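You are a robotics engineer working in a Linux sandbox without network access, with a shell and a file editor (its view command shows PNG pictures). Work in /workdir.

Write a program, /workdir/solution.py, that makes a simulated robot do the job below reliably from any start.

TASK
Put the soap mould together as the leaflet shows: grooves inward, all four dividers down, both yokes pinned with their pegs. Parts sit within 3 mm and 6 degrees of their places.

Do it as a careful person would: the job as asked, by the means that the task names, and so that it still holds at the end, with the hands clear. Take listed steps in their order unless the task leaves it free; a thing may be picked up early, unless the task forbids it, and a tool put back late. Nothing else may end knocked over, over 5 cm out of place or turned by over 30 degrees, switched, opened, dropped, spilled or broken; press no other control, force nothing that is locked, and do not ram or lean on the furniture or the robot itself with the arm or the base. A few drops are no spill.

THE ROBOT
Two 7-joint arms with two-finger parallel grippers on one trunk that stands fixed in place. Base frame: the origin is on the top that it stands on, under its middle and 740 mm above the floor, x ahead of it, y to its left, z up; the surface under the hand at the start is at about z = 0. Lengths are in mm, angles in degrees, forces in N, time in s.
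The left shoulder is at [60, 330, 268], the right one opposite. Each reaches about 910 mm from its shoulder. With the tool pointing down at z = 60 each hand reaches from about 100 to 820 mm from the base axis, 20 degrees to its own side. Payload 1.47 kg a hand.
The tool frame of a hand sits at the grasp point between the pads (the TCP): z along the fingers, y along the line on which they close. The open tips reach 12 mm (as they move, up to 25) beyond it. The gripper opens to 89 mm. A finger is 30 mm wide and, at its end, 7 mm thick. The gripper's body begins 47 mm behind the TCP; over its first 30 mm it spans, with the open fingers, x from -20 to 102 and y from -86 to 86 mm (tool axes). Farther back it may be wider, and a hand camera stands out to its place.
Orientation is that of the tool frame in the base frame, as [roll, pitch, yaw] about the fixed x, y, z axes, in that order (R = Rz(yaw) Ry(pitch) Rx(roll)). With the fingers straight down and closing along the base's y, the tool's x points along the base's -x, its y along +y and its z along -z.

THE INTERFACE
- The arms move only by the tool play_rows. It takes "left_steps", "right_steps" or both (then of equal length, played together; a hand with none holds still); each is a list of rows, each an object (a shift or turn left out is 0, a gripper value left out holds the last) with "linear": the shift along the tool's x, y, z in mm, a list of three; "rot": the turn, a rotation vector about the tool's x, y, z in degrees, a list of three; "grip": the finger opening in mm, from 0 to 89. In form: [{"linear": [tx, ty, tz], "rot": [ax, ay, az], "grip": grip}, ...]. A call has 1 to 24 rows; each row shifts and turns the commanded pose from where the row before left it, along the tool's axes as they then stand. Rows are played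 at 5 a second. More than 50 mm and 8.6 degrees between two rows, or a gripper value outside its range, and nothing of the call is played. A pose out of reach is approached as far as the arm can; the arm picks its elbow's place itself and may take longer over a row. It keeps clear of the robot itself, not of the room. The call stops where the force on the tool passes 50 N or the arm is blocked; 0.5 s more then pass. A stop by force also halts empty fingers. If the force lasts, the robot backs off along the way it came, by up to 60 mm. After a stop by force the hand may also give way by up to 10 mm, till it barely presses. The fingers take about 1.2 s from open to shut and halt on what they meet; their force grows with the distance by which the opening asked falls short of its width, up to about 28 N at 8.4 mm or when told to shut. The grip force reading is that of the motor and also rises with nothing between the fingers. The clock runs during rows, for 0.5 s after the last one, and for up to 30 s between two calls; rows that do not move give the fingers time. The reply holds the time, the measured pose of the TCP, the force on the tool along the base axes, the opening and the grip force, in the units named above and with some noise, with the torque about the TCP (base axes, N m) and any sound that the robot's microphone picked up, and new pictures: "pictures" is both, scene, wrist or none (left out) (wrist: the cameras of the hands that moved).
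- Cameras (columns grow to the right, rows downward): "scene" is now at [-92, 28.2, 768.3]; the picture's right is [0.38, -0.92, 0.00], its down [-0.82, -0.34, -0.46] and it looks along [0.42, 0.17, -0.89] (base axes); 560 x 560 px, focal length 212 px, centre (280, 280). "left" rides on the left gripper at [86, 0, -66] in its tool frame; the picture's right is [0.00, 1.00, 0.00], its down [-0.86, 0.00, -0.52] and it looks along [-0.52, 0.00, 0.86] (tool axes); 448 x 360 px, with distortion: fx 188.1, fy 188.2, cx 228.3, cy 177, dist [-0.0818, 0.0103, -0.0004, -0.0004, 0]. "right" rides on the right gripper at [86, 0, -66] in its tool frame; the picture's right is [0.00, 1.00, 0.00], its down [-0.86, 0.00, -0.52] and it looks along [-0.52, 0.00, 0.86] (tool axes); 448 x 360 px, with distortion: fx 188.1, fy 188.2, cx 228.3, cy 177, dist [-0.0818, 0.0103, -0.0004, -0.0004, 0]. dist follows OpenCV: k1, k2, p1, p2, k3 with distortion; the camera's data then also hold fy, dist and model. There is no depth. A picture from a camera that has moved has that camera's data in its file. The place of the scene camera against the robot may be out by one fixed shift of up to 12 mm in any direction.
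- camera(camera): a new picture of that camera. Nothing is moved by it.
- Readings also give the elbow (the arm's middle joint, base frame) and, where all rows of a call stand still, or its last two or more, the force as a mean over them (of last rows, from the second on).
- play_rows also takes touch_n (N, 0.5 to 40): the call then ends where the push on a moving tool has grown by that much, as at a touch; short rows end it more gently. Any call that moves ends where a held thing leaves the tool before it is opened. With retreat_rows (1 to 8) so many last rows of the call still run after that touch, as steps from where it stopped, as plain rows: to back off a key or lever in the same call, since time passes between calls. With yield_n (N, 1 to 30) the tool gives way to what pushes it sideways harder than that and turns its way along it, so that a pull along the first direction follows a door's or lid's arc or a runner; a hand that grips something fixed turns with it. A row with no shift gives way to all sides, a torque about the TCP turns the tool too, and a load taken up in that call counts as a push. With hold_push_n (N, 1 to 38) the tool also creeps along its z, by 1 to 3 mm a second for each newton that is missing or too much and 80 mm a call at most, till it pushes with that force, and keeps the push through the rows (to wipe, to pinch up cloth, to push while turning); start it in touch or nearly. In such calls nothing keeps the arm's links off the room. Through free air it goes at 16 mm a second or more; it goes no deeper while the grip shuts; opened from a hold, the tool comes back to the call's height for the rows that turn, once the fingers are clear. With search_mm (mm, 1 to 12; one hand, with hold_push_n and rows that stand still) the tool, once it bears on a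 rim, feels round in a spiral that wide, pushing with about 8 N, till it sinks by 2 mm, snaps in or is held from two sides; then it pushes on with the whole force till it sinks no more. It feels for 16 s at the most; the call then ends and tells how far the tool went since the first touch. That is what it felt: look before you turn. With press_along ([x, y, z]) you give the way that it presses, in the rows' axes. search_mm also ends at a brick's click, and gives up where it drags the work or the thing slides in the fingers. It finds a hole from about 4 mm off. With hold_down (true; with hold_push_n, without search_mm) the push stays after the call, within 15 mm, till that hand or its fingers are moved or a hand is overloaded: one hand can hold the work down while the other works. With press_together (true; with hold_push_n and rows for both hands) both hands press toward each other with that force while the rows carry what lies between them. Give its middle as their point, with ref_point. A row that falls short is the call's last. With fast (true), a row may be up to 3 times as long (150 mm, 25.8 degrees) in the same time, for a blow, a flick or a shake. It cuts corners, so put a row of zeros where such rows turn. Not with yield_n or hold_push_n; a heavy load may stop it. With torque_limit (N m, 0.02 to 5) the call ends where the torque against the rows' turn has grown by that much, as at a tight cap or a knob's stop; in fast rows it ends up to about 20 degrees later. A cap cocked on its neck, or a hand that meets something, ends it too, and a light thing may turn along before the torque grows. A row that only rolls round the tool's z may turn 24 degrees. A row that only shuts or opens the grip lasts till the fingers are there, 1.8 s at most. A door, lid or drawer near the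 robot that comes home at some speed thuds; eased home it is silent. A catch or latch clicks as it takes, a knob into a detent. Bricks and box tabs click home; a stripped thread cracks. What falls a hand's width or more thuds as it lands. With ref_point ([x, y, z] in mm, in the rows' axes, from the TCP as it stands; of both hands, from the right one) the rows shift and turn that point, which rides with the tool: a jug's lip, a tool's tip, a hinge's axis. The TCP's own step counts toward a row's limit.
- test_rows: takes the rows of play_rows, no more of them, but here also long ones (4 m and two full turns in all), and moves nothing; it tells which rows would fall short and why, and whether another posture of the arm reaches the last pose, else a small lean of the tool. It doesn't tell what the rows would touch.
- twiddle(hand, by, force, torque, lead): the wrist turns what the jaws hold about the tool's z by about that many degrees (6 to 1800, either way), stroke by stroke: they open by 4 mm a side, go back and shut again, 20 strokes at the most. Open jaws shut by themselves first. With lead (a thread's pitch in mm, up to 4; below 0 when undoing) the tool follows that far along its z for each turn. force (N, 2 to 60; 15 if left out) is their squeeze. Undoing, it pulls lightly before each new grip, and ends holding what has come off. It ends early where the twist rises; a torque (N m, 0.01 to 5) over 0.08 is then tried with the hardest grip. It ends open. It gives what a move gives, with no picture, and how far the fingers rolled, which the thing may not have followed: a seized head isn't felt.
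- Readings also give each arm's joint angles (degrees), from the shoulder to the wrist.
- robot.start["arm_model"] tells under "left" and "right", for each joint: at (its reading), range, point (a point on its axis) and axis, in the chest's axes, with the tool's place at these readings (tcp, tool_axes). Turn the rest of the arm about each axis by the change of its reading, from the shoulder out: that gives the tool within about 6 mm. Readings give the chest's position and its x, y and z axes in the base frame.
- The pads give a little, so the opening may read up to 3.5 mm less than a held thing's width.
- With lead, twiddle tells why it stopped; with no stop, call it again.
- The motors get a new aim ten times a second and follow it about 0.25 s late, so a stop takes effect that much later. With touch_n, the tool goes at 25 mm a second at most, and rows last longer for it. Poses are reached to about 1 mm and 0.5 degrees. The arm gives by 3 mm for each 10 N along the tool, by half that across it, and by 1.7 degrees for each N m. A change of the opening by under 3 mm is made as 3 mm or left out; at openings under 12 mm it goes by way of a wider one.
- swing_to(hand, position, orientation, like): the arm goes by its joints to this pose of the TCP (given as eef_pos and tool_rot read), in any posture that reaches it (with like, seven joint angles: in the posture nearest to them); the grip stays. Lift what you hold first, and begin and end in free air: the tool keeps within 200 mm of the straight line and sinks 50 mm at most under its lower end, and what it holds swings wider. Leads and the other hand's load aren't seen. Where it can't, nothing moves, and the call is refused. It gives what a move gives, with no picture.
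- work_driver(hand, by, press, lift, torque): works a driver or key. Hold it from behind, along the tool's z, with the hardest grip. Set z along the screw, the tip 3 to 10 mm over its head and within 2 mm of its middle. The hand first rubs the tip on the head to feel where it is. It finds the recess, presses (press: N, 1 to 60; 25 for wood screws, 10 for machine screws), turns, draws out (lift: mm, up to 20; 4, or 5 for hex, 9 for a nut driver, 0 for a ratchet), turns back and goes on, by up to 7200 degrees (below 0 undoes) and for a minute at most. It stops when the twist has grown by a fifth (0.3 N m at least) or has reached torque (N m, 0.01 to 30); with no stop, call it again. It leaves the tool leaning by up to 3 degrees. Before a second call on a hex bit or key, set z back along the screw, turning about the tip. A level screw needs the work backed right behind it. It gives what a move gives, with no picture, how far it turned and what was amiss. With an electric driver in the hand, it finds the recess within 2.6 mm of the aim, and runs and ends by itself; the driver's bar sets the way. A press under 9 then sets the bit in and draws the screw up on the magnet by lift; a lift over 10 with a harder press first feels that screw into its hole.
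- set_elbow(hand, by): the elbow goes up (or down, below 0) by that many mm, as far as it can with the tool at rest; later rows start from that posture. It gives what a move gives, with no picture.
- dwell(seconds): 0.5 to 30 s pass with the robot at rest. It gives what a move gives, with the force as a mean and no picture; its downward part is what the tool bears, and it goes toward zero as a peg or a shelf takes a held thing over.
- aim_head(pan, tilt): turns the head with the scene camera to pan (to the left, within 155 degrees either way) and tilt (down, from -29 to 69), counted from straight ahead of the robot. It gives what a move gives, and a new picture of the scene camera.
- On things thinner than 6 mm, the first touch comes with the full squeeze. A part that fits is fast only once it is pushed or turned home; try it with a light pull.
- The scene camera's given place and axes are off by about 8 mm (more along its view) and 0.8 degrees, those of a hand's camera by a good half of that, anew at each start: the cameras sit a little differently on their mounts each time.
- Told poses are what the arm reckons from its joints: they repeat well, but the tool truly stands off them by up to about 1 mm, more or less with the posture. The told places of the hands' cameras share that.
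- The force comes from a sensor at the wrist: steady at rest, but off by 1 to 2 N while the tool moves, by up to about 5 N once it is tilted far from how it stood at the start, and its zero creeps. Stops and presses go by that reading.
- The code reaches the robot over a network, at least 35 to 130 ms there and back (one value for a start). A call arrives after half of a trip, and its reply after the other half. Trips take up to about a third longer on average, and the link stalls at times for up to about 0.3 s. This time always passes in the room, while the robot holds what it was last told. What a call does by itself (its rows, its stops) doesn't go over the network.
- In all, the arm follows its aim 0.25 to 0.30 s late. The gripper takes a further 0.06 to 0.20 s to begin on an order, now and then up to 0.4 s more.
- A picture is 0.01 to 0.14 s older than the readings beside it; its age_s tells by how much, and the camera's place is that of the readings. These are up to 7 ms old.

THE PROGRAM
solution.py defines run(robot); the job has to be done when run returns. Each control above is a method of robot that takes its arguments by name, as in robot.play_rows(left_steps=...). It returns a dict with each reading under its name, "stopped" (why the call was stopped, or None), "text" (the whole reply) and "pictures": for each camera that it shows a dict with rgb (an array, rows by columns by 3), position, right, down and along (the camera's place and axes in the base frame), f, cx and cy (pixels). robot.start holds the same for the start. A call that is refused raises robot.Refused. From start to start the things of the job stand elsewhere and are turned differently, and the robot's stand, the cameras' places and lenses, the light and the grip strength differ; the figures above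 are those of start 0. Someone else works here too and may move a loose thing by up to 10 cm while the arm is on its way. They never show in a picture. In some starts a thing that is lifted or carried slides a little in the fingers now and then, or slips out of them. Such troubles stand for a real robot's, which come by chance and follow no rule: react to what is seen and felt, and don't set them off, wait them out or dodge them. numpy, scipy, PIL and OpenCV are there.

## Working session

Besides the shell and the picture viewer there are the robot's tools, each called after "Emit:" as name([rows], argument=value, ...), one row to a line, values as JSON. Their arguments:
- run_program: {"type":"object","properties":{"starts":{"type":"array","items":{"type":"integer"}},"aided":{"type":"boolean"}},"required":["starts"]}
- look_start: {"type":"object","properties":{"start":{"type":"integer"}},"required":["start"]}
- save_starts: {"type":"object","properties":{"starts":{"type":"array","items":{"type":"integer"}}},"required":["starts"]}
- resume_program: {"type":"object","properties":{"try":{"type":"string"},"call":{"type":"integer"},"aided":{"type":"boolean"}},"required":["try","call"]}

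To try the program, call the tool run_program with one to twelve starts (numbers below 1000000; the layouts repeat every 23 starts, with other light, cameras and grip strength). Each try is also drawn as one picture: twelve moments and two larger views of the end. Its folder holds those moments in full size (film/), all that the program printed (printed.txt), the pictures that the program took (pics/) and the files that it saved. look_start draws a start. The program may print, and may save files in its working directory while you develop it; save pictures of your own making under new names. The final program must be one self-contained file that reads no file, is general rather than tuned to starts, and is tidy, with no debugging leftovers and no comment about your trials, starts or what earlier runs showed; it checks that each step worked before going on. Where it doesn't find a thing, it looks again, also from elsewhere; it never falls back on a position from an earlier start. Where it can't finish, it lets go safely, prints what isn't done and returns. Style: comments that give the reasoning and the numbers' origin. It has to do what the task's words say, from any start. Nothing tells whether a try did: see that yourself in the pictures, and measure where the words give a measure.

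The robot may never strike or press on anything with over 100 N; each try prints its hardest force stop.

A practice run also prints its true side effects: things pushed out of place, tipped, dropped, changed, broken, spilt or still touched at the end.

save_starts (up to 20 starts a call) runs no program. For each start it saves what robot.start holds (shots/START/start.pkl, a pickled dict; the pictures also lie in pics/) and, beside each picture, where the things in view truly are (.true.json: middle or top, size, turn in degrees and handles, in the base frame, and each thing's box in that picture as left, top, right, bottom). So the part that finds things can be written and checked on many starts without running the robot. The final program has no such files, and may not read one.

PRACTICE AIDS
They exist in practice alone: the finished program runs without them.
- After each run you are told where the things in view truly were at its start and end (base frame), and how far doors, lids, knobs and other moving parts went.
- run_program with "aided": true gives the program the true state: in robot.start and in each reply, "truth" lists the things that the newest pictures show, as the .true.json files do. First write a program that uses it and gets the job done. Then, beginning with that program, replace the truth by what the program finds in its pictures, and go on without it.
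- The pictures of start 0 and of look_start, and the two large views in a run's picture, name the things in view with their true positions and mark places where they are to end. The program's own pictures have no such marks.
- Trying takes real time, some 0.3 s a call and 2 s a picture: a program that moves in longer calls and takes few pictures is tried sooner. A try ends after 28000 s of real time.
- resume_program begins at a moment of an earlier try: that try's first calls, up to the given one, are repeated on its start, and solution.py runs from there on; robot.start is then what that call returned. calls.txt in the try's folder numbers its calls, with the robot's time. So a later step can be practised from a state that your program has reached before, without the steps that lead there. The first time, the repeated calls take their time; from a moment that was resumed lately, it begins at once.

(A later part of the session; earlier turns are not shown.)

```bash
cd /workdir && cat src/30_fit.py src/35_find.py
```

```text
# ---------------------------------------------------------------- pictures
class Camera:
    """What has been learnt about how a camera truly sits on its mount."""

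    def __init__(self):
        self.error = np.zeros(6)                # shift and turn, in the camera's own axes
        self.table_hue = np.zeros(2)


class View:
    """A picture, the pose it was taken from, and the hand in it."""

    def __init__(self, picture, camera, hand, opening=89.0):
        self.camera, self.hand, self.opening = camera, hand, opening
        self.rgb = picture['rgb'].astype(np.float32)
        axes = np.array([picture[k] for k in ('right', 'down', 'along')], float).T
        self.told = pose(picture['position'], turn_of(axes))
        self.tool = self.told @ inv(HAND_CAMERA)
        self.focal = np.array([picture['f'], picture['fy']])
        self.centre = np.array([picture['cx'], picture['cy']]) - 0.5   # told from the pixels' corner
        self.dist = picture['dist']
        self.slack = np.zeros(6)                # how far the arm stood off its told pose

    @property
    def eye(self):
        error = self.camera.error + self.slack
        return self.told @ pose(error[:3], error[3:])

    @property
    def true_tool(self):
        return self.eye @ inv(HAND_CAMERA @ pose(self.camera.error[:3], self.camera.error[3:]))

    def as_told(self, T):
        """What the arm's readings would be with the tool truly at a pose near this one."""
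        return self.tool @ inv(self.true_tool) @ T

    def pixels(self, q):
        """Where points, given in the camera's axes, show in the picture."""
        k1, k2, p1, p2 = self.dist[:4]
        depth = np.maximum(q[..., 2], 1e-3)
        x, y = np.clip(q[..., 0] / depth, -4, 4), np.clip(q[..., 1] / depth, -4, 4)
        r2 = x * x + y * y
        d = 1 + k1 * r2 + k2 * r2 * r2
        u = x * d + 2 * p1 * x * y + p2 * (r2 + 2 * x * x)
        v = y * d + 2 * p2 * x * y + p1 * (r2 + 2 * y * y)
        return np.stack([u, v], -1) * self.focal + self.centre

    def project(self, points):
        return self.pixels(apply(inv(self.eye), points))

    def inside(self, uv, margin=3):
        h, w = self.rgb.shape[:2]
        return ((uv > margin) & (uv < (w - 1 - margin, h - 1 - margin))).all(-1)

    def shows(self, points):
        """The points' pixels, and which of them are in the picture and not behind the hand."""
        q = apply(inv(self.eye), points)
        uv = self.pixels(q)
        ok = self.inside(uv) & (q[..., 2] > 15)
        return uv, ok & (sample(self.hand_mask, uv) == 0)

    def outline(self, T, boxes, grow):
        """The pixels that the boxes cover."""
        mask = np.zeros(self.rgb.shape[:2], np.uint8)
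        blend = np.linspace(0, 1, 7)[:, None, None, None]
        for b in boxes:
            q = apply(inv(self.eye) @ T, corners(b))
            q = (q[:, None] * blend + q * (1 - blend)).reshape(-1, 3)
            q = q[q[:, 2] > 0.4 * norm(q[:, :2])]
            if len(q) > 2:
                cv2.fillConvexPoly(mask, cv2.convexHull(np.rint(self.pixels(q)).astype(np.int32)), 255)
        return cv2.dilate(mask, np.ones((2 * grow + 1, 2 * grow + 1), np.uint8))

    def hand_mask(self):
        return self.outline(self.tool, gripper_boxes(self.opening), 4)

    def hue(self):
        """Red against green and green against blue, which shade leaves much the same."""
        log = np.log(cv2.GaussianBlur(self.rgb, (0, 0), 1.0) + 3)
        return log[..., :2] - log[..., 1:]

    def colours(self):
        """How much each pixel looks like each material, judged against the table's hue."""
        a, b = np.moveaxis(self.hue - self.camera.table_hue, -1, 0).astype(np.float32)
        # Shade and gloss draw each wood out into a slanting band of hues; the limits run between the bands.
        red = ramp(a - 0.42 * b, 0.05, 0.10)
        return {'red': red,
                'ochre': ramp(a - 0.27 * b, 0.025, 0.055) * ramp(b, 0.0, 0.07) * (1 - red),
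                'green': ramp(-a, 0.10, 0.18) * ramp(b - a, 0.0, 0.08),
                'steel': 0.4 + 0.6 * ramp(-a, 0.03, 0.08),   # grey, or whatever it mirrors
                'blue': ramp(-b, 0.36, 0.48),
                'table': ramp(np.abs(a - 0.3 * b), 0.06, 0.03) * ramp(np.abs(b - 0.05), 0.2, 0.13)}

    def blockers(self):
        fat = gripper_boxes(self.opening) + np.array([[-1.2], [1.2]])
        return [(self.tool, fat)]


def ramp(value, zero, one):
    return np.clip((value - zero) / (one - zero), 0, 1)


def sample(image, uv):
    flat = uv.reshape(-1, 2).astype(np.float32)
    count = len(flat)
    flat = np.pad(flat, ((0, 1024 - count % 1024), (0, 0))).reshape(-1, 1024, 2)
    out = cv2.remap(image, flat, None, cv2.INTER_LINEAR, borderMode=cv2.BORDER_REPLICATE)
    return out.reshape(-1, *image.shape[2:])[:count].reshape(*uv.shape[:-1], *image.shape[2:])


def hidden(eye, points, blockers):
    """Which points lie behind one of the boxes, as seen from the eye."""
    out = np.zeros(len(points), bool)
    for T, boxes in blockers:
        back = inv(T)
        start = apply(back, eye)
        ray = (apply(back, points) - start)[:, None] + 1e-9
        # The boxes are shrunk a little so that they do not hide their own edges.
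        t0, t1 = (boxes[:, 0] + 0.05 - start) / ray, (boxes[:, 1] - 0.05 - start) / ray
        enter, leave = np.minimum(t0, t1).max(-1), np.maximum(t0, t1).min(-1)
        out |= ((enter < leave) & (enter < 1) & (enter > 0)).any(-1)
    return out


# ---------------------------------------------------------------- fitting shapes to pictures
class Body:
    """A thing with a pose: on the table (no parent), on another body, or in a hand.

    In a hand, its parent is its pose in the tool frame when the fingers shut.
    """

    def __init__(self, shape, T, sigma, parent=None):
        self.shape = shape
        self.lost = False                       # whether it has to be looked for anew
        self.put(T, sigma, parent)

    def put(self, T, sigma, parent=None):
        """Expect it at T, to within sigma (three shifts, three turns), in its parent's axes."""
        self.T, self.expected, self.sigma, self.parent = T, T, np.array(sigma, float), parent

    def frame(self, view=None):
        if self.parent is None:
            return np.eye(4)
        return view.true_tool @ self.parent if self.held else self.parent.world(view)

    def world(self, view=None):
        return self.frame(view) @ self.T

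    @property
    def middle(self):
        return apply(self.world(), self.shape.bounds.mean(0))

    @property
    def held(self):
        return isinstance(self.parent, np.ndarray)

    @property
    def in_hand(self):
        return self.parent @ self.T

    @property
    def root(self):
        return self.parent.root if isinstance(self.parent, Body) else self


class Edges:
    """Points on a body's edges that a view shows, and where the picture has those edges."""

    def __init__(self, view, body, blockers, step=7.0):
        self.view, self.body = view, body
        T = body.world(view)
        to_camera = inv(view.eye) @ T
        ends = body.shape.edges_from(inv(to_camera)[:3, 3])
        lengths = norm(ends[:, 1] - ends[:, 0])
        # Cut the edges into pieces of about `step` pixels at their nearest.
        nearest = np.maximum(norm(apply(to_camera, ends.mean(1))) - lengths / 4, 50)
        counts = np.ceil(lengths * view.focal[0] / nearest / step).astype(int)
        edge = np.repeat(np.arange(len(ends)), counts)
        along = np.concatenate([(np.arange(n) + 0.5) / n for n in counts])
        run = (ends[:, 1] - ends[:, 0])[edge]
        points = ends[edge, 0] + run * along[:, None]
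        piece = run / counts[edge, None]
        uv = view.pixels(apply(to_camera, points))
        span = (view.pixels(apply(to_camera, points + piece / 2)) - uv) * 2
        keep = view.inside(uv) & (apply(to_camera, points)[:, 2] > 15) & (norm(span) > 0.8)
        keep[keep] = ~hidden(view.eye[:3, 3], apply(T, points[keep]), blockers)
        self.points, self.uv, self.span, self.edge = points[keep], uv[keep], span[keep], edge[keep]
        self.along = along[keep]
        self.length = norm(self.span)
        self.normal = self.span[:, ::-1] * (1, -1) / self.length[:, None]

    def gaps(self, others):
        """Pixels from each point to the next edge beside it."""
        uv, normal, length = (np.concatenate([getattr(e, k) for e in others])
                              for k in ('uv', 'normal', 'length'))
        own = np.concatenate([e.edge if e is self else -np.ones(len(e.edge)) for e in others])
        tangent = self.span / self.length[:, None]
        across = np.abs(self.normal @ uv.T - (self.normal * self.uv).sum(1)[:, None])
        along = np.abs(tangent @ uv.T - (tangent * self.uv).sum(1)[:, None])
        beside = ((along < length / 2 + 0.2) & (np.abs(self.normal @ normal.T) > 0.8)
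                  & (self.edge[:, None] != own))
        return np.where(beside, across, 99).min(1, initial=99)

    def measure(self, reach, others):
        """Look up to `reach` pixels to both sides for the clearest change of colour."""
        steps = np.arange(-2 * reach - 3, 2 * reach + 3.5) / 2
        uv = (self.uv[:, None, None] + self.normal[:, None, None] * steps[:, None, None]
              + self.span[:, None, None] * np.linspace(-0.35, 0.35, 5)[:, None])
        profile = sample(self.view.rgb, uv).mean(2)
        level = profile.mean((1, 2))[:, None] + 25
        change = profile[:, 3:] + profile[:, 2:-1] - profile[:, 1:-2] - profile[:, :-3]
        steps = steps[:-3] + 0.75
        # Shadows change the brightness only, so a change of hue counts for more.
        hue = profile.mean(1, keepdims=True) + 1
        hue /= norm(hue)[..., None]
        bright = (change * hue).sum(-1)
        strength = np.sqrt(bright ** 2 + 4 * norm(change - bright[..., None] * hue) ** 2) / level
        mid = strength[:, 1:-1]
        peaks = np.where((mid >= strength[:, :-2]) & (mid >= strength[:, 2:]), mid, 0)
        rank = np.minimum(peaks, 0.4 + peaks / 10) * np.exp(-(steps[1:-1] / reach) ** 2)
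        rows, best = np.arange(len(rank)), rank.argmax(1)
        a, b, c = (strength[rows, best + k] for k in range(3))
        self.found = steps[best + 1] + np.clip((a - c) / (a - 2 * b + c - 1e-9), -1, 1) / 4
        self.peaks, self.strength = peaks, peaks[rows, best]
        # Edges under 3 pixels apart blur into each other; faint ones drown in the grain.
        self.apart = np.clip((self.gaps(others) - 1.5) / 2, 0.03, 1)
        self.weight = (self.apart * np.clip(self.length / 6, 0, 1)
                       * np.clip((self.strength - 0.08) / 0.3, 0, 1))

    def residual(self):
        q = apply(inv(self.view.eye) @ self.body.world(self.view), self.points)
        return ((self.view.pixels(q) - self.uv) * self.normal).sum(1) - self.found, q


def trace(view, bodies, scenery, reach):
    blockers = view.blockers() + [(b.world(view), b.shape.boxes) for b in {*bodies, *scenery}]
    traces = [e for e in (Edges(view, b, blockers) for b in bodies) if len(e.uv)]
    for e in traces:
        e.measure(reach, traces)
    return traces


def fit(views, shown, scenery=(), reaches=(4, 3, 2, 2), calibrate=False, only=None):
    """Move the bodies till their edges lie on the pictures' edges (robust Gauss-Newton).

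    With `calibrate` the cameras' mounts are fitted too; with `only`, nothing moves but that body
    and what it carries. Returns the edges as last measured.
    """
    bodies = [only] if only else shown
    cameras = list({v.camera: 0 for v in views}) if calibrate else []
    loose = [] if only else views
    sigma = np.concatenate([b.sigma for b in bodies] + [CAMERA_MOUNT for _ in cameras]
                           + [ARM_SLACK for _ in loose])
    slots = {key: 6 * k + np.arange(6) for k, key in enumerate([*bodies, *cameras, *loose])}
    traces = []
    for reach in reaches:
        traces = [e for view in views for e in trace(view, shown, scenery, reach)]
        for cut in (1.5 * reach, reach, 0.6 * reach):
            state = np.concatenate([offset(b.T, b.expected) for b in bodies]
                                   + [c.error for c in cameras] + [v.slack for v in loose])
            H, g = np.diag(sigma ** -2.0), state / sigma ** 2
            for e in traces:
                r, q = e.residual()
                columns, J = jacobian(e, q, slots)
                w = e.weight * np.clip(1 - (r / cut) ** 2, 0, 1) ** 2 / EDGE_NOISE ** 2
                H[np.ix_(columns, columns)] += J.T @ (J * w[:, None])
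                g[columns] += J.T @ (r * w)
            step = -np.linalg.solve(H, g)
            for b in bodies:
                b.T = moved(b.T, step[slots[b]])
            for c in cameras:
                c.error = c.error + step[slots[c]]
            for v in loose:
                v.slack = v.slack + step[slots[v]]
    spread = np.sqrt(np.diag(np.linalg.inv(H)))
    for key in [*bodies, *cameras]:
        key.spread = spread[slots[key]]
    return traces


def jacobian(e, q, slots):
    """How the edge points' residuals change with the unknowns that they depend on."""
    view = e.view
    here = view.pixels(q)
    slope = np.stack([((view.pixels(q + d) - here) * e.normal).sum(1) / 0.01
                      for d in np.eye(3) * 0.01], 1)
    blocks, body, eye = {}, e.body, inv(view.eye)
    while isinstance(body, Body):
        frame = eye @ body.frame(view)
        arm = q - apply(frame, body.T[:3, 3])
        blocks[body] = np.c_[slope @ frame[:3, :3], np.radians(np.cross(arm, slope)) @ frame[:3, :3]]
        body = body.parent
    blocks[view.camera] = -np.c_[slope, np.radians(np.cross(q, slope))]
    if body is None:
        blocks[view] = blocks[view.camera]
    keys = [k for k in blocks if k in slots]
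    return np.concatenate([slots[k] for k in keys]), np.hstack([blocks[k] for k in keys])


def leverage(traces, body):
    """The body's three loosest ways, how they move each edge point, and the say that each point has.

    Long edges tell nothing of how far along them a thing lies, so the few short ones count for more.
    """
    ways = np.argsort(body.sigma)[3:]
    J = np.concatenate([jacobian(e, e.residual()[1], {body: np.arange(6)})[1][:, ways] for e in traces])
    weight = np.concatenate([e.apart * np.minimum(e.length, 6) for e in traces])
    # A way that moves less than some 30 pixels of edge by 3 pixels is left to the expectation.
    known = J.T @ (J * weight[:, None]) + np.diag(270 / body.sigma[ways] ** 2)
    return ways, J, weight * (J @ np.linalg.inv(known) * J).sum(1) / 6 + weight / (2 * weight.sum() + 20)


def sweep(views, body, shown, scenery, reach=14):
    """Try a grid of poses in the body's three loosest ways; returns the one at which most edges match.

    The fine fit only finds the nearest edge, which may be the wrong one of several side by side.
    """
    traces = [e for view in views for e in trace(view, shown, scenery, reach)]
< truncated lines 324-413 >
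...:
        xy = lattice(self.LOW, self.HIGH, self.CELL)
        points = at_height(xy, 0)
        bare = np.zeros(xy.shape[:2], bool)
        for view in views:
            uv, ok = view.shows(points)
            wood = cv2.erode(cv2.medianBlur(view.colours['table'], 5), np.ones((3, 3), np.uint8))
            bare |= ok & (sample(wood, uv) > 0.5) & (norm(points - view.eye[:3, 3]) < 800)
        # Specks of the table's colour turn up elsewhere too; the table is the one wide patch.
        wide = ndimage.binary_opening(bare, iterations=5)
        patches = ndimage.label(ndimage.binary_dilation(wide, iterations=7))[0] * wide
        table = patches == np.bincount(patches[wide]).argmax()
        self.low, self.high = xy[table].min(0), xy[table].max(0)
        # Walls run 25 mm beyond the far and left edges. The far one can pass for table, which is 840 deep.
        self.high[0] = min(self.high[0], self.low[0] + 840)
        self.walls = self.high + 25
        free = table | (bare & ndimage.binary_dilation(table, iterations=5))
        for body in known:
            local = apply(inv(body.world()), points)
            free |= (np.abs(local[..., :2]) < body.shape.size[:2] / 2 + 10).all(-1)
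        # What is left on the far half, and is over 120 mm across, is the leaflet or the pot.
        cores = (ndimage.distance_transform_edt(~free) * self.CELL > 60) & (xy[..., 0] > 450)
        taken = ~free & (ndimage.distance_transform_edt(~cores) * self.CELL < 85) & (xy[..., 1] > self.low[1])
        space = ndimage.distance_transform_edt(~taken) - ndimage.distance_transform_edt(taken)
        self.space = (space * self.CELL).astype(np.float32)

    def space_at(self, xy):
        """The distance from points on the table to the nearest such thing; below zero within one."""
        return sample(self.space, ((xy - self.LOW) / self.CELL)[..., ::-1])

    def distance(self, points):
        """From points in the air. The pot is 130 mm high; the leaflet, 265, leans back by a half."""
        z = points[:, 2]
        xy = points[:, :2] - np.outer(np.where(z > 140, 0.45 * z, 0), (1, 0))
        return np.maximum(self.space_at(xy), z - 270)


class Chart:
    """The table, or a square of it, on which the pictures are laid over one another."""

    def __init__(self, views, room, middle=(0, 0), half=np.inf):
        self.views, self.room, self.middle, self.half = views, room, middle, half
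        self.xy = lattice(np.maximum(room.low, np.subtract(middle, half)),
                          np.minimum(room.high, np.add(middle, half)), CELL)
        # The leaflet shows look-alikes of all the parts; only close views tell them from things at its foot.
        self.allowed = room.space_at(self.xy) > (-5 if half == np.inf else -30)

    def share(self, colour, heights, known):
        """How much each cell has that colour at all these heights, leaving out what known things cover."""
        points = np.array([at_height(self.xy, h) for h in heights])
        total, weight = np.zeros((2, *points.shape[:3]), np.float32)
        for view in self.views:
            uv, ok = view.shows(points)
            covered = np.zeros(view.rgb.shape[:2], np.uint8)
            for body in known:
                covered |= view.outline(body.world(view), body.shape.boxes, 2)
            # The floor is red too, so rays that pass the table's edge tell nothing.
            eye = view.eye[:3, 3]
            ends = (eye + (points - eye) * eye[2] / (eye[2] - points[..., 2:]))[..., :2]
            ok &= ((ends > self.room.low + 12) & (ends < self.room.high - 12)).all(-1)
            w = (ok & (sample(covered, uv) == 0)) * (400 / norm(points - eye)) ** 2
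            total += w * sample(view.colours[colour], uv)
            weight += w
        return (total / (weight + 0.05)).min(0)

    def candidates(self, shape, rest, known, count):
        """The likeliest poses for a shape lying as in `rest`: its colour inside, another around."""
        extent = apply(rest, corners(shape.bounds))
        half, middle = np.ptp(extent, axis=0)[:2] / 2, extent.mean(0)
        # Only a cell right under the thing has its colour at both the foot and the top of its bulk.
        bulk = apply(rest, max(shape.boxes, key=lambda b: np.prod(b[1] - b[0])))[:, 2]
        share = self.share(shape.colour, np.interp((0.15, 0.85), (0, 1), bulk), known)
        span = CELL * int((norm(half) + 30) / CELL)
        grid = lattice((-span, -span), (span + 1, span + 1), CELL)
        yaws = np.arange(0, 180, np.clip(300 / half.max(), 2, 30))
        scores = []
        for yaw in yaws:
            beyond = (np.abs(grid @ spin(z=yaw)[:2, :2]) - half).max(-1)
            inside, around = ramp(beyond, 1, -2), ramp(np.abs(beyond - 9), 9, 6)
            kernel = inside / inside.sum() - around / around.sum()
            scores.append(cv2.filter2D(share, -1, kernel.astype(np.float32), borderType=cv2.BORDER_CONSTANT))
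        best, turn = np.max(scores, 0) * self.allowed, np.argmax(scores, 0)
        for _ in range(count):
            if best.max() < 0.1:
                return
            cell = np.unravel_index(best.argmax(), best.shape)
            for half_turn in (0, 180):
                yield pose((*self.xy[cell], 0), (0, 0, yaws[turn[cell]] + half_turn)) @ shift(*-middle[:2]) @ rest
            best[norm(self.xy - self.xy[cell]) < max(20, half.max() / 2)] = 0


def likeness(views, body, scenery):
    """How much the pictures have the body's colour where they should show it."""
    grid = np.array(list(itertools.product((0.15, 0.5, 0.85), repeat=3)))
    boxes = body.shape.boxes
    points = (boxes[:, :1] + grid * (boxes[:, 1:] - boxes[:, :1])).reshape(-1, 3)
    volume = np.repeat(np.prod(boxes[:, 1] - boxes[:, 0], 1), len(grid))
    hit = total = 0.0
    for view in views:
        world = apply(body.world(view), points)
        uv, ok = view.shows(world)
        ok &= ~hidden(view.eye[:3, 3], world, [(b.world(view), b.shape.boxes) for b in scenery if b is not body])
        weight = ok * volume / volume.sum() * (400 / norm(world - view.eye[:3, 3])) ** 2
        hit += (weight * sample(view.colours[body.shape.colour], uv)).sum()
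        total += weight.sum()
    return hit / (total + 0.02)


def family(body, bodies):
    """A body and all that rests on it."""
    return [body] + [b for b in bodies if b.root is body and b is not body]


def settle(views, body, bodies):
    """Fit one body with what it carries, and say from 0 to 1 how well the pictures match it."""
    body.T = sweep(views, body, family(body, bodies), bodies)
    traces = fit(views, family(body, bodies), bodies, (3, 2), only=body)
    return agreement(traces) * np.sqrt(likeness(views, body, bodies))


class Clues:
    """What in a view may belong to a lost part: its colour, and the edges that no known thing accounts for."""
    WAYS = 8                                    # directions of edges

    def __init__(self, view, colour, known, cloud):
        self.view, self.colour = view, view.colours[colour]
        uv, ok = view.shows(cloud)
        self.depth = np.full(np.add(view.rgb.shape[:2], 2) // 3, np.inf)
        np.minimum.at(self.depth, tuple(uv[ok].T[::-1].astype(int) // 3), norm(cloud[ok] - view.eye[:3, 3]))
        taken = view.hand_mask.copy()
        for e in trace(view, known, known, 1):
            lines = np.rint(np.stack([e.uv - e.span / 2, e.uv + e.span / 2], 1)).astype(np.int32)
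            cv2.polylines(taken, list(lines), False, 255, 3)
        level = cv2.GaussianBlur(np.log(view.rgb + 25), (0, 0), 0.9)
        slopes = np.gradient(3 * level - 2 * level.mean(2, keepdims=True), axis=(1, 0))
        whole = norm(np.hypot(*slopes)) + 1e-6
        self.edges = []
        for angle in np.arange(self.WAYS) * np.pi / self.WAYS:
            across = norm(slopes[1] * np.cos(angle) - slopes[0] * np.sin(angle))
            self.edges.append((ramp(across, 0.03, 0.12) * (across / whole) ** 6 * (taken == 0)).astype(np.float32))

    def blur(self, pixels):
        wide = np.ones((2 * pixels + 1, 2 * pixels + 1), np.uint8)
        self.near = np.array([cv2.GaussianBlur(cv2.dilate(e, wide), (0, 0), 0.7 + pixels / 2) for e in self.edges])

    def read(self, points, runs):
        """For points on edges that run this way: whether they show, and the edge and colour found there."""
        view, eye = self.view, inv(self.view.eye).astype(np.float32)
        q, way = points @ eye[:3, :3].T + eye[:3, 3], runs @ eye[:3, :3].T
        uv = view.pixels(q)
        u, v = np.moveaxis(np.clip(uv + 0.5, 0, np.subtract(view.rgb.shape[1::-1], 1)).astype(int), -1, 0)
        shows = view.inside(uv) & (view.hand_mask[v, u] == 0) & (norm(q) < self.depth[v // 3, u // 3] + 9)
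        across = way[..., :2] * q[..., 2:] - q[..., :2] * way[..., 2:]
        angle = np.rint(np.arctan2(across[..., 1], across[..., 0]) / np.pi * self.WAYS).astype(int) % self.WAYS
        return shows, self.near[angle, v, u], self.colour[v, u]


def tumbles(views, shape, known, middle, spread):
    """Likely poses of a thing that may have fallen on or against others.

    Random poses are let down onto what is known to be there, and the best are varied ever more finely.
    """
    cloud = np.concatenate([apply(b.world(), skin(piece, 2.5)) for b in known for piece in b.shape.boxes])
    clues = [Clues(view, shape.colour, known, cloud) for view in views]
    heights = np.zeros((400, 400), np.float32)
    cell = lambda p: tuple(np.clip((p[..., k] - middle[k]) / CELL + 200, 0, 399).astype(int) for k in (0, 1))
    np.maximum.at(heights, cell(cloud), cloud[:, 2])
    # Points spread evenly along the edges, and as many inside the thing.
    edges = shape.edges_from((0, 500, 0)) - shape.bounds.mean(0)
    runs = edges[:, 1] - edges[:, 0]
    steps = np.interp((np.arange(40) + 0.5) / 40, np.r_[0, np.cumsum(norm(runs))] / norm(runs).sum(), range(len(runs) + 1))
    rim, runs = edges[steps.astype(int), 0] + runs[steps.astype(int)] * (steps % 1)[:, None], runs[steps.astype(int)]
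    bulk = max(shape.boxes, key=lambda b: np.prod(b[1] - b[0])) - shape.bounds.mean(0)
    inner = bulk[0] + (bulk[1] - bulk[0]) * np.array(list(itertools.product((0.15, 0.5, 0.85), (0.5,), (0.2, 0.8))))
    points, runs = np.r_[rim, inner].astype(np.float32), np.r_[runs, inner].astype(np.float32)
    feet = np.concatenate([skin(b, 14) for b in shape.hull]).astype(np.float32) - shape.bounds.mean(0)

    def judge(xy, turns):
        R = turns.as_matrix().astype(np.float32).transpose(0, 2, 1)
        low = feet @ R + at_height(xy, 0)[:, None]
        at = np.c_[xy, (heights[cell(low)] - low[..., 2]).max(1)].astype(np.float32)
        shows, edge, colour = np.array([c.read(points @ R + at[:, None], runs @ R) for c in clues]).swapaxes(0, 1)
        mean = lambda value, part: (shows * value)[..., part].sum((0, 2)) / (shows[..., part].sum((0, 2)) + 0.2 * shows[:, 0, part].size)
        return at, mean(edge, slice(len(rim))) + 0.4 * mean(colour, slice(len(rim), None))

    count = 60000
    xy = middle + CHANCE.normal(0, spread, (count, 2))
    # Half of them lie level; the others lean, mostly about their length.
    lean = CHANCE.normal(0, (30, 10, 0), (count, 3)) * (np.arange(count) % 2)[:, None]
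    turns = (Rotation.from_rotvec(np.outer(CHANCE.uniform(0, 360, count), (0, 0, 1)), True) * Rotation.from_rotvec(lean, True)
             * Rotation.from_matrix(np.array(shape.rests)[CHANCE.integers(len(shape.rests), size=count), :3, :3]))
    for pixels, keep in ((3, 600), (2, 200), (2, 80), (1, 30), (1, 12), (0, 6)):
        for c in clues:
            c.blur(pixels)
        at, score = map(np.concatenate, zip(*(judge(xy[k:k + 3000], turns[k:k + 3000]) for k in range(0, len(xy), 3000))))
        # Only the best of each cluster goes on, so that one good guess does not crowd out the others.
        ends = turns.apply(shape.size * (0.5, 0, 0)), turns.apply(shape.size * (0, 0, 0.5))
        best = []
        for k in np.argsort(-score)[:6000]:
            if len(best) < keep and all(norm(at[best] - at[k]) + norm(ends[1][best] - ends[1][k])
                                        + np.minimum(*(norm(ends[0][best] - s * ends[0][k]) for s in (1, -1))) > 14):
                best.append(k)
        found = [pose(at[k], turns[k].as_rotvec(True)) @ shift(*-shape.bounds.mean(0)) for k in best]
        again = np.repeat(best, 12000 // keep if keep > 50 else 200)
        size = (0.7 + pixels) * CHANCE.uniform(0, 1.6, (len(again), 1))
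        xy = xy[again] + size * CHANCE.normal(0, 1, (len(again), 2))
        turns = turns[again] * Rotation.from_rotvec(size * CHANCE.normal(0, 90 / shape.size[[2, 0, 0]].clip(40), (len(again), 3)), True)
    return found


def turn_hole_up(views, body):
    """An end block looks the same either way up but for its hole: turn it over if that shows at the other side."""
    def dark(T):
        total = 0.0
        for view in views:
            uv, ok = view.shows(apply(T, [(x, 0, END.size[2]) for x in (0, -12, 12)]))
            ray = apply(inv(T), view.eye[:3, 3]) - (0, 0, END.size[2])
            hole, *face = sample(view.rgb, uv).mean(1)
            if ok.all() and ray[2] > 0.3 * norm(ray):
                total += (0.75 - hole / np.mean(face)) * ray[2] / norm(ray) * (200 / norm(ray)) ** 2
        return total

    flip = shift(z=END.size[2]) @ spin(x=180)
    if body.shape is END and dark(body.world() @ flip) > dark(body.world()) + 0.1:
        body.put(body.T @ flip, body.sigma, body.parent)
        return True
    return False


def search(chart, body, bodies, guesses, rests, slanting=False):
    """Try the body at the guesses and the likeliest places; leave it at the best, and return that match.

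    Where it may be `slanting` and none of these is convincing, it is tried in all ways.
    """
    shape, others = body.shape, [b for b in bodies if b.root is not body]
    best = [-1.0, body.T]

    def attempt(poses, sigma, lead):
        bar = best[0] + lead
        for T in poses:
            body.put(T, sigma)
            match = settle(chart.views, body, bodies)
            if match > max(bar, best[0]):
                best[:] = match, body.T

    attempt(guesses, ON_TABLE, 0)
    for rest in rests:
        attempt(chart.candidates(shape, rest, others, min(3, len(chart.views))), ON_TABLE, 0.04)
    if slanting and best[0] < SURE:
        at = apply(best[1], shape.bounds.mean(0))
        attempt([pose(at, (0, 0, yaw)) @ shift(*-at) @ best[1] for yaw in range(24, 360, 24)], ON_TABLE, 0)
    if slanting and best[0] < SURE:
        middle = chart.middle if chart.half < np.inf else at[:2]
        # The nearest views do; with more freedom a wrong pose fits better too, so it has to lead clearly.
        near = sorted(chart.views, key=lambda v: norm(v.eye[:2, 3] - middle) - 500 * v.shows([(*middle, 0)])[1][0])
        attempt(tumbles(near[:5], shape, others, middle, 60), FALLEN, 0.05)
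    body.put(best[1], ON_TABLE)
    return best[0]
```

```bash
cd /workdir && cat src/40_arm.py src/50_bench.py
```

```text
# ---------------------------------------------------------------- the arms
class Trouble(Exception):
    """A step did not work out; the text says how."""


def upright(at, heading):
    """The tool pointing down at a point, its camera looking along the heading."""
    return pose(at, (0, 0, heading)) @ spin(y=180)


def above(T, by):
    """A tool pose raised along the pads' plane, as steeply as that allows."""
    return shift(*by * frame((0, 0, 0), T[:3, 1], (0, 0, 1))[:3, 2]) @ T


class Arm:
    def __init__(self, robot, name, readings):
        self.robot, self.name, self.readings = robot, name, readings
        self.side = 1 if name == 'left' else -1
        model = readings['arm_model'][name]
        self.points = np.array(model['point']) + readings['chest position']
        self.axes, self.zero, self.limits = (np.array(model[k]) for k in ('axis', 'at', 'range'))
        self.tool = pose(np.add(model['tcp'], readings['chest position']),
                         turn_of(np.transpose(model['tool_axes'])))
        self.shoulder = self.points[1]
        self.camera = Camera()
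        self.aim = self.pose                    # rows add up from the commanded pose
        self.load = self.grasp = None           # the body in the fingers, and how it was taken
        self.misses = 0                         # how often that has failed to go into its place
        self.berths = []                        # postures to wait in while the other arm works
        self.grudges = []                       # tool poses that did not work out

    @property
    def pose(self):
        T = pose(self.readings[self.name + '_eef_pos'])
        T[:3, :3] = Rotation.from_euler('xyz', self.readings[self.name + '_tool_rot'], True).as_matrix()
        return T

    @property
    def force(self):
        return np.array(self.readings[self.name + '_ft_force'])

    @property
    def torque(self):
        return np.array(self.readings[self.name + '_wrist_torque'])

    @property
    def opening(self):
        return self.readings[self.name + '_gripper_width']

    @property
    def joints(self):
        return np.array(self.readings[self.name + '_joint angles'])

    def chain(self, joints):
        """The tool's pose, and the joints' points and axes, at these joint angles."""
        T, points, axes = np.eye(4), [], []
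        for point, axis, change in zip(self.points, self.axes, joints - self.zero):
            points.append(apply(T, point))
            axes.append(T[:3, :3] @ axis)
            link = pose(turn=axis * change)
            link[:3, 3] = point - link[:3, :3] @ point
            T = T @ link
        return T @ self.tool, np.array(points), np.array(axes)

    def rough_posture(self, T):
        """Joint angles from the triangle of upper arm and forearm, as if the tool pointed straight down."""
        x, y, z = apply(T, (0, 0, -WRIST[1])) - self.shoulder
        azimuth = np.degrees(np.arctan2(y, x))
        wrist = np.array([np.hypot(x, y) - WRIST[0], z])
        a, b = norm(UPPER_ARM), norm(FOREARM)
        d = np.clip(norm(wrist), 100, a + b - 10)
        lean = lambda v: np.degrees(np.arctan2(*v))
        opposite = lambda p, q, r: np.degrees(np.arccos((p * p + q * q - r * r) / (2 * p * q)))
        j2 = lean(wrist) - opposite(a, d, b) - lean(UPPER_ARM)
        j4 = 180 - opposite(a, b, d) + lean(UPPER_ARM) - lean(FOREARM)
        j7 = self.side * wrap(yaw_of(T) - azimuth)
        return np.array([-self.side * azimuth, j2, 0, j4, 0, 180 - j2 - j4, j7])

    def posture(self, T, like=None):
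        """Joint angles for a pose, with the elbow straight up or as in `like`; None if it is out of reach."""
        joints = self.rough_posture(T) if like is None else like
        # Newton's method; a degree counts as much as 5 mm.
        scale = np.repeat((1, 5), 3)
        for _ in range(15):
            here, points, axes = self.chain(joints)
            error = offset(T, here) * scale
            if norm(error) < 0.5:
                joints = wrap(joints)
                # The arm is straight with the fourth joint at 23 degrees, and steers badly near that.
                return joints if self.leeway(joints).min() > 1 and joints[3] > 40 else None
            J = (np.c_[np.radians(np.cross(axes, here[:3, 3] - points)), axes] * scale).T
            J[:, 2] = 0
            step = J.T @ np.linalg.solve(J @ J.T + 0.01 * np.eye(6), error)
            joints = joints + step * min(1, 30 / np.abs(step).max())
        return None

    def leeway(self, joints):
        return np.minimum(joints - self.limits[:, 0], self.limits[:, 1] - joints)

    def limbs(self, joints):
        """Wrist, forearm, upper arm and the shoulder's housing as balls: centres and radii."""
        tool, points, axes = self.chain(joints)
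        knots = [apply(tool, (0, 0, -170)), apply(tool, (0, 0, -WRIST[1])), points[5], points[3], points[1]]
        steps = np.r_[0, 0.5, 1, 1.5, np.linspace(2, 4, 13)]
        centres = np.transpose([np.interp(steps, range(5), k) for k in np.transpose(knots)])
        housing = points[1] - self.side * 60 * axes[1] + np.outer((0, 0.3), points[3] - points[1])
        return np.r_[centres, housing], np.r_[np.interp(steps, range(5), (45, 48, 55, 72, 72)), 73, 73]

    def note(self, reply):
        """Take in a reply. Returns why the call was stopped, if it was."""
        self.readings.update(reply)
        stopped = reply['stopped']
        if stopped or norm(offset(self.pose, self.aim)) > 6:
            self.aim, stopped = self.pose, stopped or 'it fell short of its aim'
        # The pads give by 3.5 mm at most, so any narrower opening has nothing in it.
        if self.load and self.opening < self.grasp.width - 3.6:
            part = self.unload()
            part.lost = True
            raise Trouble(f'the {part.shape.name} has slipped out of the fingers')
        return stopped

    def unload(self):
        """Count the held part as standing where it is now, and return it."""
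        part, self.load = self.load, None
        part.put(self.pose @ part.in_hand, ON_TABLE)
        return part

    def swing(self, joints):
        """Go to a posture by the joints, which also undoes any drift of the elbow and of the aim."""
        T = self.chain(joints)[0]
        angles = Rotation.from_matrix(T[:3, :3]).as_euler('xyz', True)
        try:
            reply = self.robot.swing_to(hand=self.name, position=T[:3, 3].tolist(),
                                        orientation=angles.tolist(), like=joints.tolist())
        except self.robot.Refused as refused:
            log('REFUSED', self.name, self.joints, joints, refused)  #DBG
            # A swing wants more room than rows do; 2.5 degrees of a joint make a row of 40 mm at most.
            way = np.linspace(self.joints, joints, int(np.abs(joints - self.joints).max() / 2.5) + 2)
            return self.follow([self.chain(j)[0] for j in way[1:]], 45)
        self.aim = T
        return self.note(reply)

    def go(self, way, goal=None):
        """Rise straight to the first posture, swing through the others, and come down straight to the goal."""
        top = self.chain(way[0])[0]
        stopped = norm(offset(top, self.aim)) > 3 and self.move(top)
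        for a, b in zip(way, way[1:]):
            # A swing keeps near its chord, so a wide one is made in pieces.
            for joints in np.linspace(a, b, int(np.abs(b - a)[:6].max() / 70) + 2)[1:]:
                stopped = stopped or self.swing(joints)
        if not stopped and goal is not None and norm(offset(goal, self.aim)) > 0.1:
            stopped = self.move(goal, 20)
        if stopped:
            raise Trouble(f'the {self.name} arm was stopped on its way: {stopped}')

    def play(self, poses, grip=None, **options):
        """Play one row for each pose. Returns why the call was stopped, if it was."""
        for first in range(0, len(poses), 24):
            rows = []
            for T in poses[first:first + 24]:
                step = inv(self.aim) @ T
                rows.append({'linear': step[:3, 3].tolist(), 'rot': turn_of(step).tolist()})
                self.aim = T
            if grip is not None:
                rows[0]['grip'] = float(grip)
            stopped = self.note(self.robot.play_rows(**{self.name + '_steps': rows}, **options))
            if stopped:
                return stopped
        return None

    def follow(self, stops, step=30.0, turn=6.0, **options):
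        """Go straight from pose to pose, in rows of at most this many mm and degrees."""
        poses = []
        for start, end in zip([self.aim, *stops], stops):
            way = offset(end, start)
            count = max(1, int(np.ceil(max(norm(way[:3]) / step, norm(way[3:]) / turn))))
            poses += [moved(start, way * k / count) for k in range(1, count + 1)]
        return self.play(poses, **options)

    def move(self, T, step=30.0, **options):
        return self.follow([T], step, **options)

    def lift(self, by, step=30.0, **options):
        return self.move(shift(z=by) @ self.aim, step, **options)

    def back(self, by, step=30.0):
        """Draw the fingers out along the way that they point."""
        return self.move(self.aim @ shift(z=-by), step)

    def grip(self, opening):
        self.note(self.robot.play_rows(**{self.name + '_steps': [{'grip': float(opening)}]}))

    def look(self):
        picture = self.robot.camera(camera=self.name)['pictures'][self.name]
        return View(picture, self.camera, self.name, self.opening)


# ---------------------------------------------------------------- getting about
CARRY_HEIGHT = 215.0    # of the TCP: a held part then clears the finished mould, 110 high, by 25 mm
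SURVEY_HEIGHT = 340.0   # clear of the leaflet, and low enough for a peg to cover several pixels
CLOSE_HEIGHT = 240.0    # for a closer look, with the finger tips still well over the mould
LEEWAY = np.array([40, 35, 0, 35, 15, 25, 60])   # how far a detour may take each joint
HOVER = 70.0            # the TCP over its grasp for a close look: the thing is then mid-picture


def connect(start, end, limits, free):
    """A way between two postures, in straight pieces that are all `free` (two random trees that meet)."""
    if free(start, end):
        return [start, end]
    low = np.maximum(np.minimum(start, end) - LEEWAY, limits[:, 0] + 3)
    high = np.minimum(np.maximum(start, end) + LEEWAY, limits[:, 1] - 3)
    trees = [[start]], [[end]]                  # each node is the way to it from its tree's root
    for turn in range(600):
        goal, tips = CHANCE.uniform(low, high), {}
        for side in (turn % 2, 1 - turn % 2):
            tip = min(trees[side], key=lambda way: norm(way[-1] - goal))
            for joints in np.linspace(tip[-1], goal, int(norm(goal - tip[-1]) / 15) + 2)[1:]:
                if not free(tip[-1], joints):
                    break
                tip = tip + [joints]
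                trees[side].append(tip)
            tips[side], goal = tip, tip[-1]
        if norm(tips[0][-1] - tips[1][-1]) < 1e-6:
            way, rest = [start], tips[0][1:] + tips[1][-2::-1]
            while rest:
                skip = next((k for k in range(len(rest) - 1, 0, -1) if free(way[-1], rest[k])), 0)
                way, rest = way + [rest[skip]], rest[skip + 1:]
            return way
    return None


class Bench:
    """What is known of the table, and safe ways for the arms over it."""

    def __init__(self, robot):
        readings = dict(robot.start)
        self.arms = [Arm(robot, name, readings) for name in ('left', 'right')]
        self.bodies, self.room = [], None
        self.strains = {}                       # those worked out for the plan in hand

    def other(self, arm):
        return self.arms[arm is self.arms[0]]

    @property
    def resting(self):
        """All the bodies that are not in a hand."""
        return [b for b in self.bodies if not b.held]

    def gaps(self, arm, joints, opening, load=None, without=None, berths=None):
        """How near a posture comes to the table, furniture, other arm, walls, posts, own arm and each thing.

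        The other arm counts as standing in the best of the given berths, or else as it stands.
        """
        hand, points, radii = self.bulk(arm, joints, opening, load)
        other = self.other(arm)

        def post(xy, radius, height):
            return np.maximum(norm(points[:, :2] - xy) - radius, points[:, 2] - height) - radii

        # The posts' radii hold the margin that the robot itself keeps from them. An arm's upper part
        # stands on its own post, so only hand and wrist count against that.
        gaps = [hand[:, 2], self.room.distance(points) - radii,
                np.max([self.gap_to(other, berth, points, radii) for berth in berths or [other.joints]]),
                self.room.walls - points[:, :2] - radii[:, None], post((0, 0), 40, 800),
                post(other.shoulder[:2], 70, 300), post(arm.shoulder[:2], 70, 300)[:len(hand) + 3],
                cdist(hand, points[-8:]) - radii[-8:]]
        gaps += [box_distance(apply(inv(b.world()), hand), b.shape.hull) for b in self.resting if b is not without]
        return np.array([g.min() for g in gaps])

    @staticmethod
    def bulk(arm, joints, opening, load=None):
        """Points on the hand and its load; then these and the limbs together, as balls."""
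        tool = arm.chain(joints)[0]
        hand = apply(tool, hand_skin(round(opening)))
        if load:
            hand = np.r_[hand, apply(tool @ load.in_hand, skin(load.shape.bounds))]
        centres, radii = arm.limbs(joints)
        return hand, np.r_[hand, centres], np.r_[np.zeros(len(hand)), radii]

    @staticmethod
    def gap_to(arm, joints, points, radii):
        """From balls to an arm in a posture, with the 15 mm more that the robot keeps from its housing."""
        centres, sizes = arm.limbs(joints)
        sizes[-2:] += 15
        load = apply(arm.load.in_hand, skin(arm.load.shape.bounds, 40)) if arm.load else np.zeros((0, 3))
        hand = apply(arm.chain(joints)[0], [(0, 0, -20), (20, 0, -100), *load])
        centres, sizes = np.r_[centres, hand], np.r_[sizes, 90, 90, np.full(len(load), 20)]
        return (cdist(points, centres) - sizes - radii[:, None]).min()

    def over(self, arm, T, berths, like=None):
        """The posture for a pose lifted to the carrying height; None if there is none.

        The hand is drawn in if it is then out of reach, or away if it is too near the other arm.
        """
        other = self.other(arm)
        inward, away = arm.shoulder[:2] - T[:2, 3], T[:2, 3] - other.shoulder[:2]
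        steps = [inward * share for share in (0, 0.04, 0.08, 0.12, 0.16)] + [away / norm(away) * d for d in (25, 50, 80)]
        best = -np.inf, None
        for step in steps:
            joints = arm.posture(shift(*step, max(0, CARRY_HEIGHT - T[2, 3])) @ T, like)
            if joints is not None:
                gap = max(self.gap_to(other, berth, *self.bulk(arm, joints, 40)[1:]) for berth in berths)
                if gap > 8:
                    return joints
                best = max(best, (gap, joints), key=lambda b: b[0])
        return best[1]

    def strain(self, arm, T, opening, without=None, rise=HOVER):
        """How awkward it is to come down to a pose; infinite where the hand can't."""
        key = arm, opening, without, rise, (np.round(T, 2) + 0.0).tobytes()
        if key in self.strains:
            return self.strains[key]
        self.strains[key], berths = np.inf, self.other(arm).berths
        total = sum(8 * np.exp(-norm(offset(T, grudge)) / 25) for grudge in arm.grudges)
        for z in (0, rise, None):
            joints = self.over(arm, T, berths) if z is None else arm.posture(shift(z=z) @ T)
            if joints is None:
                return np.inf
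            table, furniture, *others = self.gaps(arm, joints, opening, None, without, berths)
            # The furniture's outline is drawn generously, so the hand may overlap it a little.
            if furniture < -45 or min(table, *others) < 0 or arm.leeway(joints)[6] < 6:
                return np.inf
            # Last come a nearly straight arm, and one that reaches across close by the mast and the other shoulder.
            if z is not None:
                total += (np.exp(-furniture / 20) + np.exp(-np.array([table, *others]) / 12).sum()
                          + np.exp(-arm.leeway(joints) / 8).sum() + np.exp((40 - joints[3]) / 15)
                          + 3 * ramp(joints[0], 68, 76))
        self.strains[key] = total
        return total

    def route(self, arm, goal, berth):
        """Postures from over the hand to over a goal, with the other arm in that berth; None if there is no way."""
        start, end = self.over(arm, arm.aim, [berth], arm.joints), self.over(arm, goal, [berth])
        if end is None:
            return None
        start = arm.joints if start is None else start
        gaps = lambda joints: self.gaps(arm, joints, arm.opening, arm.load, berths=[berth])
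        # The way passes over all that may stand on the table, but need be no freer than its ends are.
        need = np.minimum(np.minimum(gaps(start), gaps(end)) - 2, [100] + [25] * (len(gaps(end)) - 1))
        between = lambda a, b: np.linspace(a, b, int(np.abs(b - a).max() / 5) + 2)[1:]
        return connect(start, end, arm.limits, lambda a, b: all((gaps(q) >= need).all() for q in between(a, b)))

    def travel(self, arm, goal, later=()):
        """Take the hand to a pose in free air, with the other arm out of its way there and at later poses."""
        other = self.other(arm)
        postures = [arm.posture(T) for T in (goal, *later)] + [self.over(arm, goal, other.berths)]
        bulks = [self.bulk(arm, joints, arm.opening)[1:] for joints in postures if joints is not None]
        there = lambda berth: np.abs(other.joints - berth).max() < 5
        room = lambda berth: min(70, *(self.gap_to(other, berth, *bulk) for bulk in bulks))
        for berth in sorted(other.berths, key=lambda b: -room(b) - 25 * there(b))[:4] if bulks else ():
            way = room(berth) > -10 and self.route(arm, goal, berth)
            aside = way and not there(berth) and self.route(other, other.chain(berth)[0], arm.joints)
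            if aside:
                other.go(aside)
            if way and (aside or there(berth)):
                return arm.go(way, goal)
        log('NOWAY', arm.name, arm.joints, other.joints, postures[0], np.array([room(b) for b in other.berths if bulks]))  #DBG
        raise Trouble(f'the {arm.name} arm has no free way')

    def space(self, xy, without):
        """From points on the table to its edge, the posts, or the nearest thing on it."""
        gaps = [self.room.space_at(xy), np.minimum(xy - self.room.low, self.room.high - xy).min(1), norm(xy) - 80]
        gaps += [norm(xy - arm.shoulder[:2]) - 120 for arm in self.arms]
        gaps += [box_distance(apply(inv(b.world()), at_height(xy, 5)), b.shape.hull)
                 for b in self.resting if b is not without and b.parent is None]
        return np.min(gaps, 0)

    def choose_berths(self):
        """An arm waits upright or leaning away, best as far round to its own side as the wall allows."""
        for arm in self.arms:
            arm.berths = []
            for radius, height, count in ((430, 400, 3), (570, 340, 2)):
                found = []
                for azimuth in arm.side * np.arange(80, -21, -10):
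                    at = apply(spin(z=azimuth), (radius, 0, 0)) + (*arm.shoulder[:2], height)
                    joints = arm.posture(upright(at, azimuth + 180))
                    _, points, radii = self.bulk(arm, joints, 89)
                    if (self.room.walls - points[:, :2] - radii[:, None]).min() > 30:
                        found.append(joints)
                arm.berths += found[::3][:count]

    def look_at(self, xy, earlier=(), height=SURVEY_HEIGHT):
        """A picture of a spot on the table, from a side other than those of the earlier views."""
        options = []
        for arm, heading, back in itertools.product(self.arms, range(0, 360, 30), (0.25, 0.6)):
            ahead = apply(spin(z=heading), (1, 0, 0))
            T = upright(np.r_[xy, height] - ahead * back * height, heading)
            joints = arm.posture(T)
            if not arm.load and joints is not None and self.gaps(arm, joints, 89, berths=self.other(arm).berths[:1]).min() > 25:
                eye = (T @ HAND_CAMERA)[:3, 3]
                seen = sum(np.exp(-norm(eye - v.eye[:3, 3]) / 150) for v in earlier)
                options.append((seen + back + np.exp(-arm.leeway(joints)[6] / 20), arm, T))
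        for _, arm, T in sorted(options, key=lambda o: o[0])[:5]:
            with contextlib.suppress(Trouble):
                self.travel(arm, T)
                if arm.opening < 85:
                    arm.grip(89)
                return [arm.look()]
        return []

    def first_views(self):
        """Four pictures with each hand, from poses that are safe wherever the wall is."""
        views = []
        for arm in self.arms:
            arm.lift(SURVEY_HEIGHT - arm.aim[2, 3], grip=89)
        spots = ((440, 380, 180), (440, 110, 180), (330, 140, 90), (340, 330, -90))
        postures = {arm: [arm.posture(upright((x, arm.side * y, SURVEY_HEIGHT), arm.side * heading))
                          for x, y, heading in spots] for arm in self.arms}
        for arm in self.arms:
            arm.swing(postures[arm][0])
        for arm in self.arms:
            own = [arm.look()]
            for joints in postures[arm][1:]:
                arm.swing(joints)
                own.append(arm.look())
            first_calibration(own)
            views += own
        return views

    def find(self, body, views, guesses=(), near=None):
        """Find a body in the views, first near a spot if one is given; take more views till it shows."""
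        table = [(x, y) for y in np.linspace(self.room.low[1] + 200, self.room.high[1] - 200, 4) for x in (150, 380)]
        for attempt in range(8):
            local = near is not None and attempt < 3
            chart = Chart(views, self.room, near, 200 + body.shape.size[0] / 3) if local else Chart(views, self.room)
            slanting = len(body.shape.rests) > 1 and (local or attempt > 1)
            match = search(chart, body, self.resting, guesses, body.shape.rests, slanting) if views else 0.0
            turn_hole_up(views, body)
            log('find', body.shape.name, float(match), body.T[:3, 3], yaw_of(body.T), body.T[2, :3], len(views))  #DBG
            if match > (SURE if local and attempt == 0 else MATCH):
                body.lost = False
                return True
            # A poor match is often the right thing half hidden, so that gets a closer look first.
            if match > MATCH / 3 and attempt % 2 == 0:
                guesses, spots, height = [*guesses, body.T], [body.middle[:2]] * 2, CLOSE_HEIGHT
            elif local:
                spots, height = near + corners(box(90, 90, 0))[::2, :2], CLOSE_HEIGHT
            else:
                spots, height = table, SURVEY_HEIGHT
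            for xy in spots:
                views += self.look_at(xy, views, height)
        return False
```

```bash
cd /workdir && sed -n 318,365p src/30_fit.py; sed -n 1,50p src/35_find.py
```

```text
def sweep(views, body, shown, scenery, reach=14):
    """Try a grid of poses in the body's three loosest ways; returns the one at which most edges match.

    The fine fit only finds the nearest edge, which may be the wrong one of several side by side.
    """
    traces = [e for view in views for e in trace(view, shown, scenery, reach)]
    if not traces:
        return body.T
    ways, J, say = leverage(traces, body)
    peaks = np.concatenate([ramp(e.peaks, 0.08, 0.4) for e in traces])
    peaks = np.pad(cv2.dilate(peaks, np.ones((1, 3), np.uint8)), ((0, 0), (1, 1)))
    peaks = cv2.GaussianBlur(peaks, (5, 1), 0.8)
    rows = np.searchsorted(np.cumsum(say), (np.arange(400) + 0.5) / 400 * say.sum())
    # About one pixel from step to step, out to one and a half sigma.
    spans = 1.5 * body.sigma[ways]
    counts = np.clip(spans * np.percentile(np.abs(J[rows]), 90, axis=0), 1, 12).astype(int)
    steps = np.array(list(itertools.product(*(np.linspace(-s, s, 2 * n + 1) for s, n in zip(spans, counts)))))
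    columns = np.clip(np.rint(2 * steps @ J[rows].T + (peaks.shape[1] - 1) / 2), 0, peaks.shape[1] - 1)
    score = peaks[rows, columns.astype(int)].mean(1)
    step = np.zeros(6)
    step[ways] = steps[np.argmax(score - 0.03 * norm(steps / spans))]
    return moved(body.T, step)


def hits(e):
    """From 0 to 1 for each point: whether the picture has an edge right there."""
    return ramp(e.strength, 0.08, 0.25) * ramp(np.abs(e.residual()[0]), 1.0, 0.5)


def agreement(traces, unseen=0.0):
    """The share of the edges' length along which the pictures do have an edge; `unseen` if none shows."""
    weights = [e.apart * np.minimum(e.length, 6) for e in traces]
    return (sum(w @ hits(e) for w, e in zip(weights, traces)) + 10 * unseen) / (sum(w.sum() for w in weights) + 10)


def track(views, body, shown, scenery, starts, allowed=lambda T: True):
    """Fit a body from several starts; a later one has to match clearly better than an earlier one.

    Returns how well the edges that place the body match, from 0 to 1.
    """
    best = -1.0, body.T
    for body.T in starts:
        traces = fit(views, shown, scenery, (3, 2), only=body)
        match = leverage(traces, body)[2] @ np.concatenate([hits(e) for e in traces]) if traces else 0.0
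        if match > best[0] + 0.04 and allowed(body.T):
            best = match, body.T
    match, body.T = best
    return match


# ---------------------------------------------------------------- finding things
MATCH, SURE = 0.42, 0.62                        # true things match by 0.5 to 0.9, look-alikes by under 0.35
CHANCE = np.random.default_rng(0)
ON_TABLE = (8, 8, 0.1, 0.03, 0.03, 8)           # a thing that rests there can only slide and turn
FALLEN = (3, 3, 2.5, 2.5, 2.5, 3)               # one that leans on something is free in all ways
IN_HOLDER = (0.5, 0.5, 0.1, 0.7, 0.1, 0.5)
CELL = 3.0                                      # mm; a little more than a survey picture's pixel


def first_calibration(views):
    """Place a camera roughly by its own open fingers, and learn the table's hue in it."""
    camera = views[0].camera
    grey = cv2.GaussianBlur(np.mean([v.rgb for v in views], (0, 3)), (0, 0), 1.0)
    half, tip, t = views[0].opening / 2, tip_reach(views[0].opening), np.linspace(0.15, 0.85, 6)[:, None]
    # The finger's edges that stand against the background, each with the way into the finger.
    rims = [((15, half + 1, tip), (15, half + 7, tip), (-1, 0, -1)),
            ((15, half, tip), (-15, half, tip), (0, 1, -1)),
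            ((-15, half, tip), (-15, half, tip - 30), (1, 1, 0)),
            ((15, half + 7, tip), (15, half + 7, tip - 15), (-1, -1, 0))]
    pairs = np.array([[(a + t * np.subtract(b, a) + k * np.array(inward)) * (1, s, 1)
                       for a, b, inward in rims for s in (1, -1)] for k in (0.8, -0.8)])
    q = apply(inv(HAND_CAMERA), pairs.reshape(2, -1, 3))
    across = np.arange(-14, 14.1)
    shifts = np.array(list(itertools.product(across, across, 2 * across)))
    inner, outer = (sample(np.log(grey + 5), views[0].pixels(side - shifts[:, None])) for side in q)
    # The true fingers are a little rounder than these rims, which the constant makes up for.
    camera.error[:3] = shifts[np.minimum(outer - inner, 0.6).mean(1).argmax()] + (0.3, 0.8, -2.8)
    # Between the arms and before the leaflet, most of what shows is bare table.
    spots = np.array(list(itertools.product(range(130, 480, 10), range(-370, 500, 10), [0])))
    camera.table_hue = np.median(np.concatenate(
        [sample(v.hue, uv[ok]) for v in views for uv, ok in [v.shows(spots)]]), 0)


def lattice(low, high, cell):
    return np.stack(np.meshgrid(*(np.arange(a, b, cell) for a, b in zip(low, high)), indexing='ij'), -1)


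def at_height(xy, height):
    return np.concatenate([xy, np.full_like(xy[..., :1], height)], -1)


class Room:
    """The table's extent, and where on it stand big things that are no part of the kit."""
    LOW, HIGH, CELL = np.array([-200.0, -1200.0]), np.array([1000.0, 1400.0]), 6.0

    def __init__(self, views, known=()):
        xy = lattice(self.LOW, self.HIGH, self.CELL)
        points = at_height(xy, 0)
```

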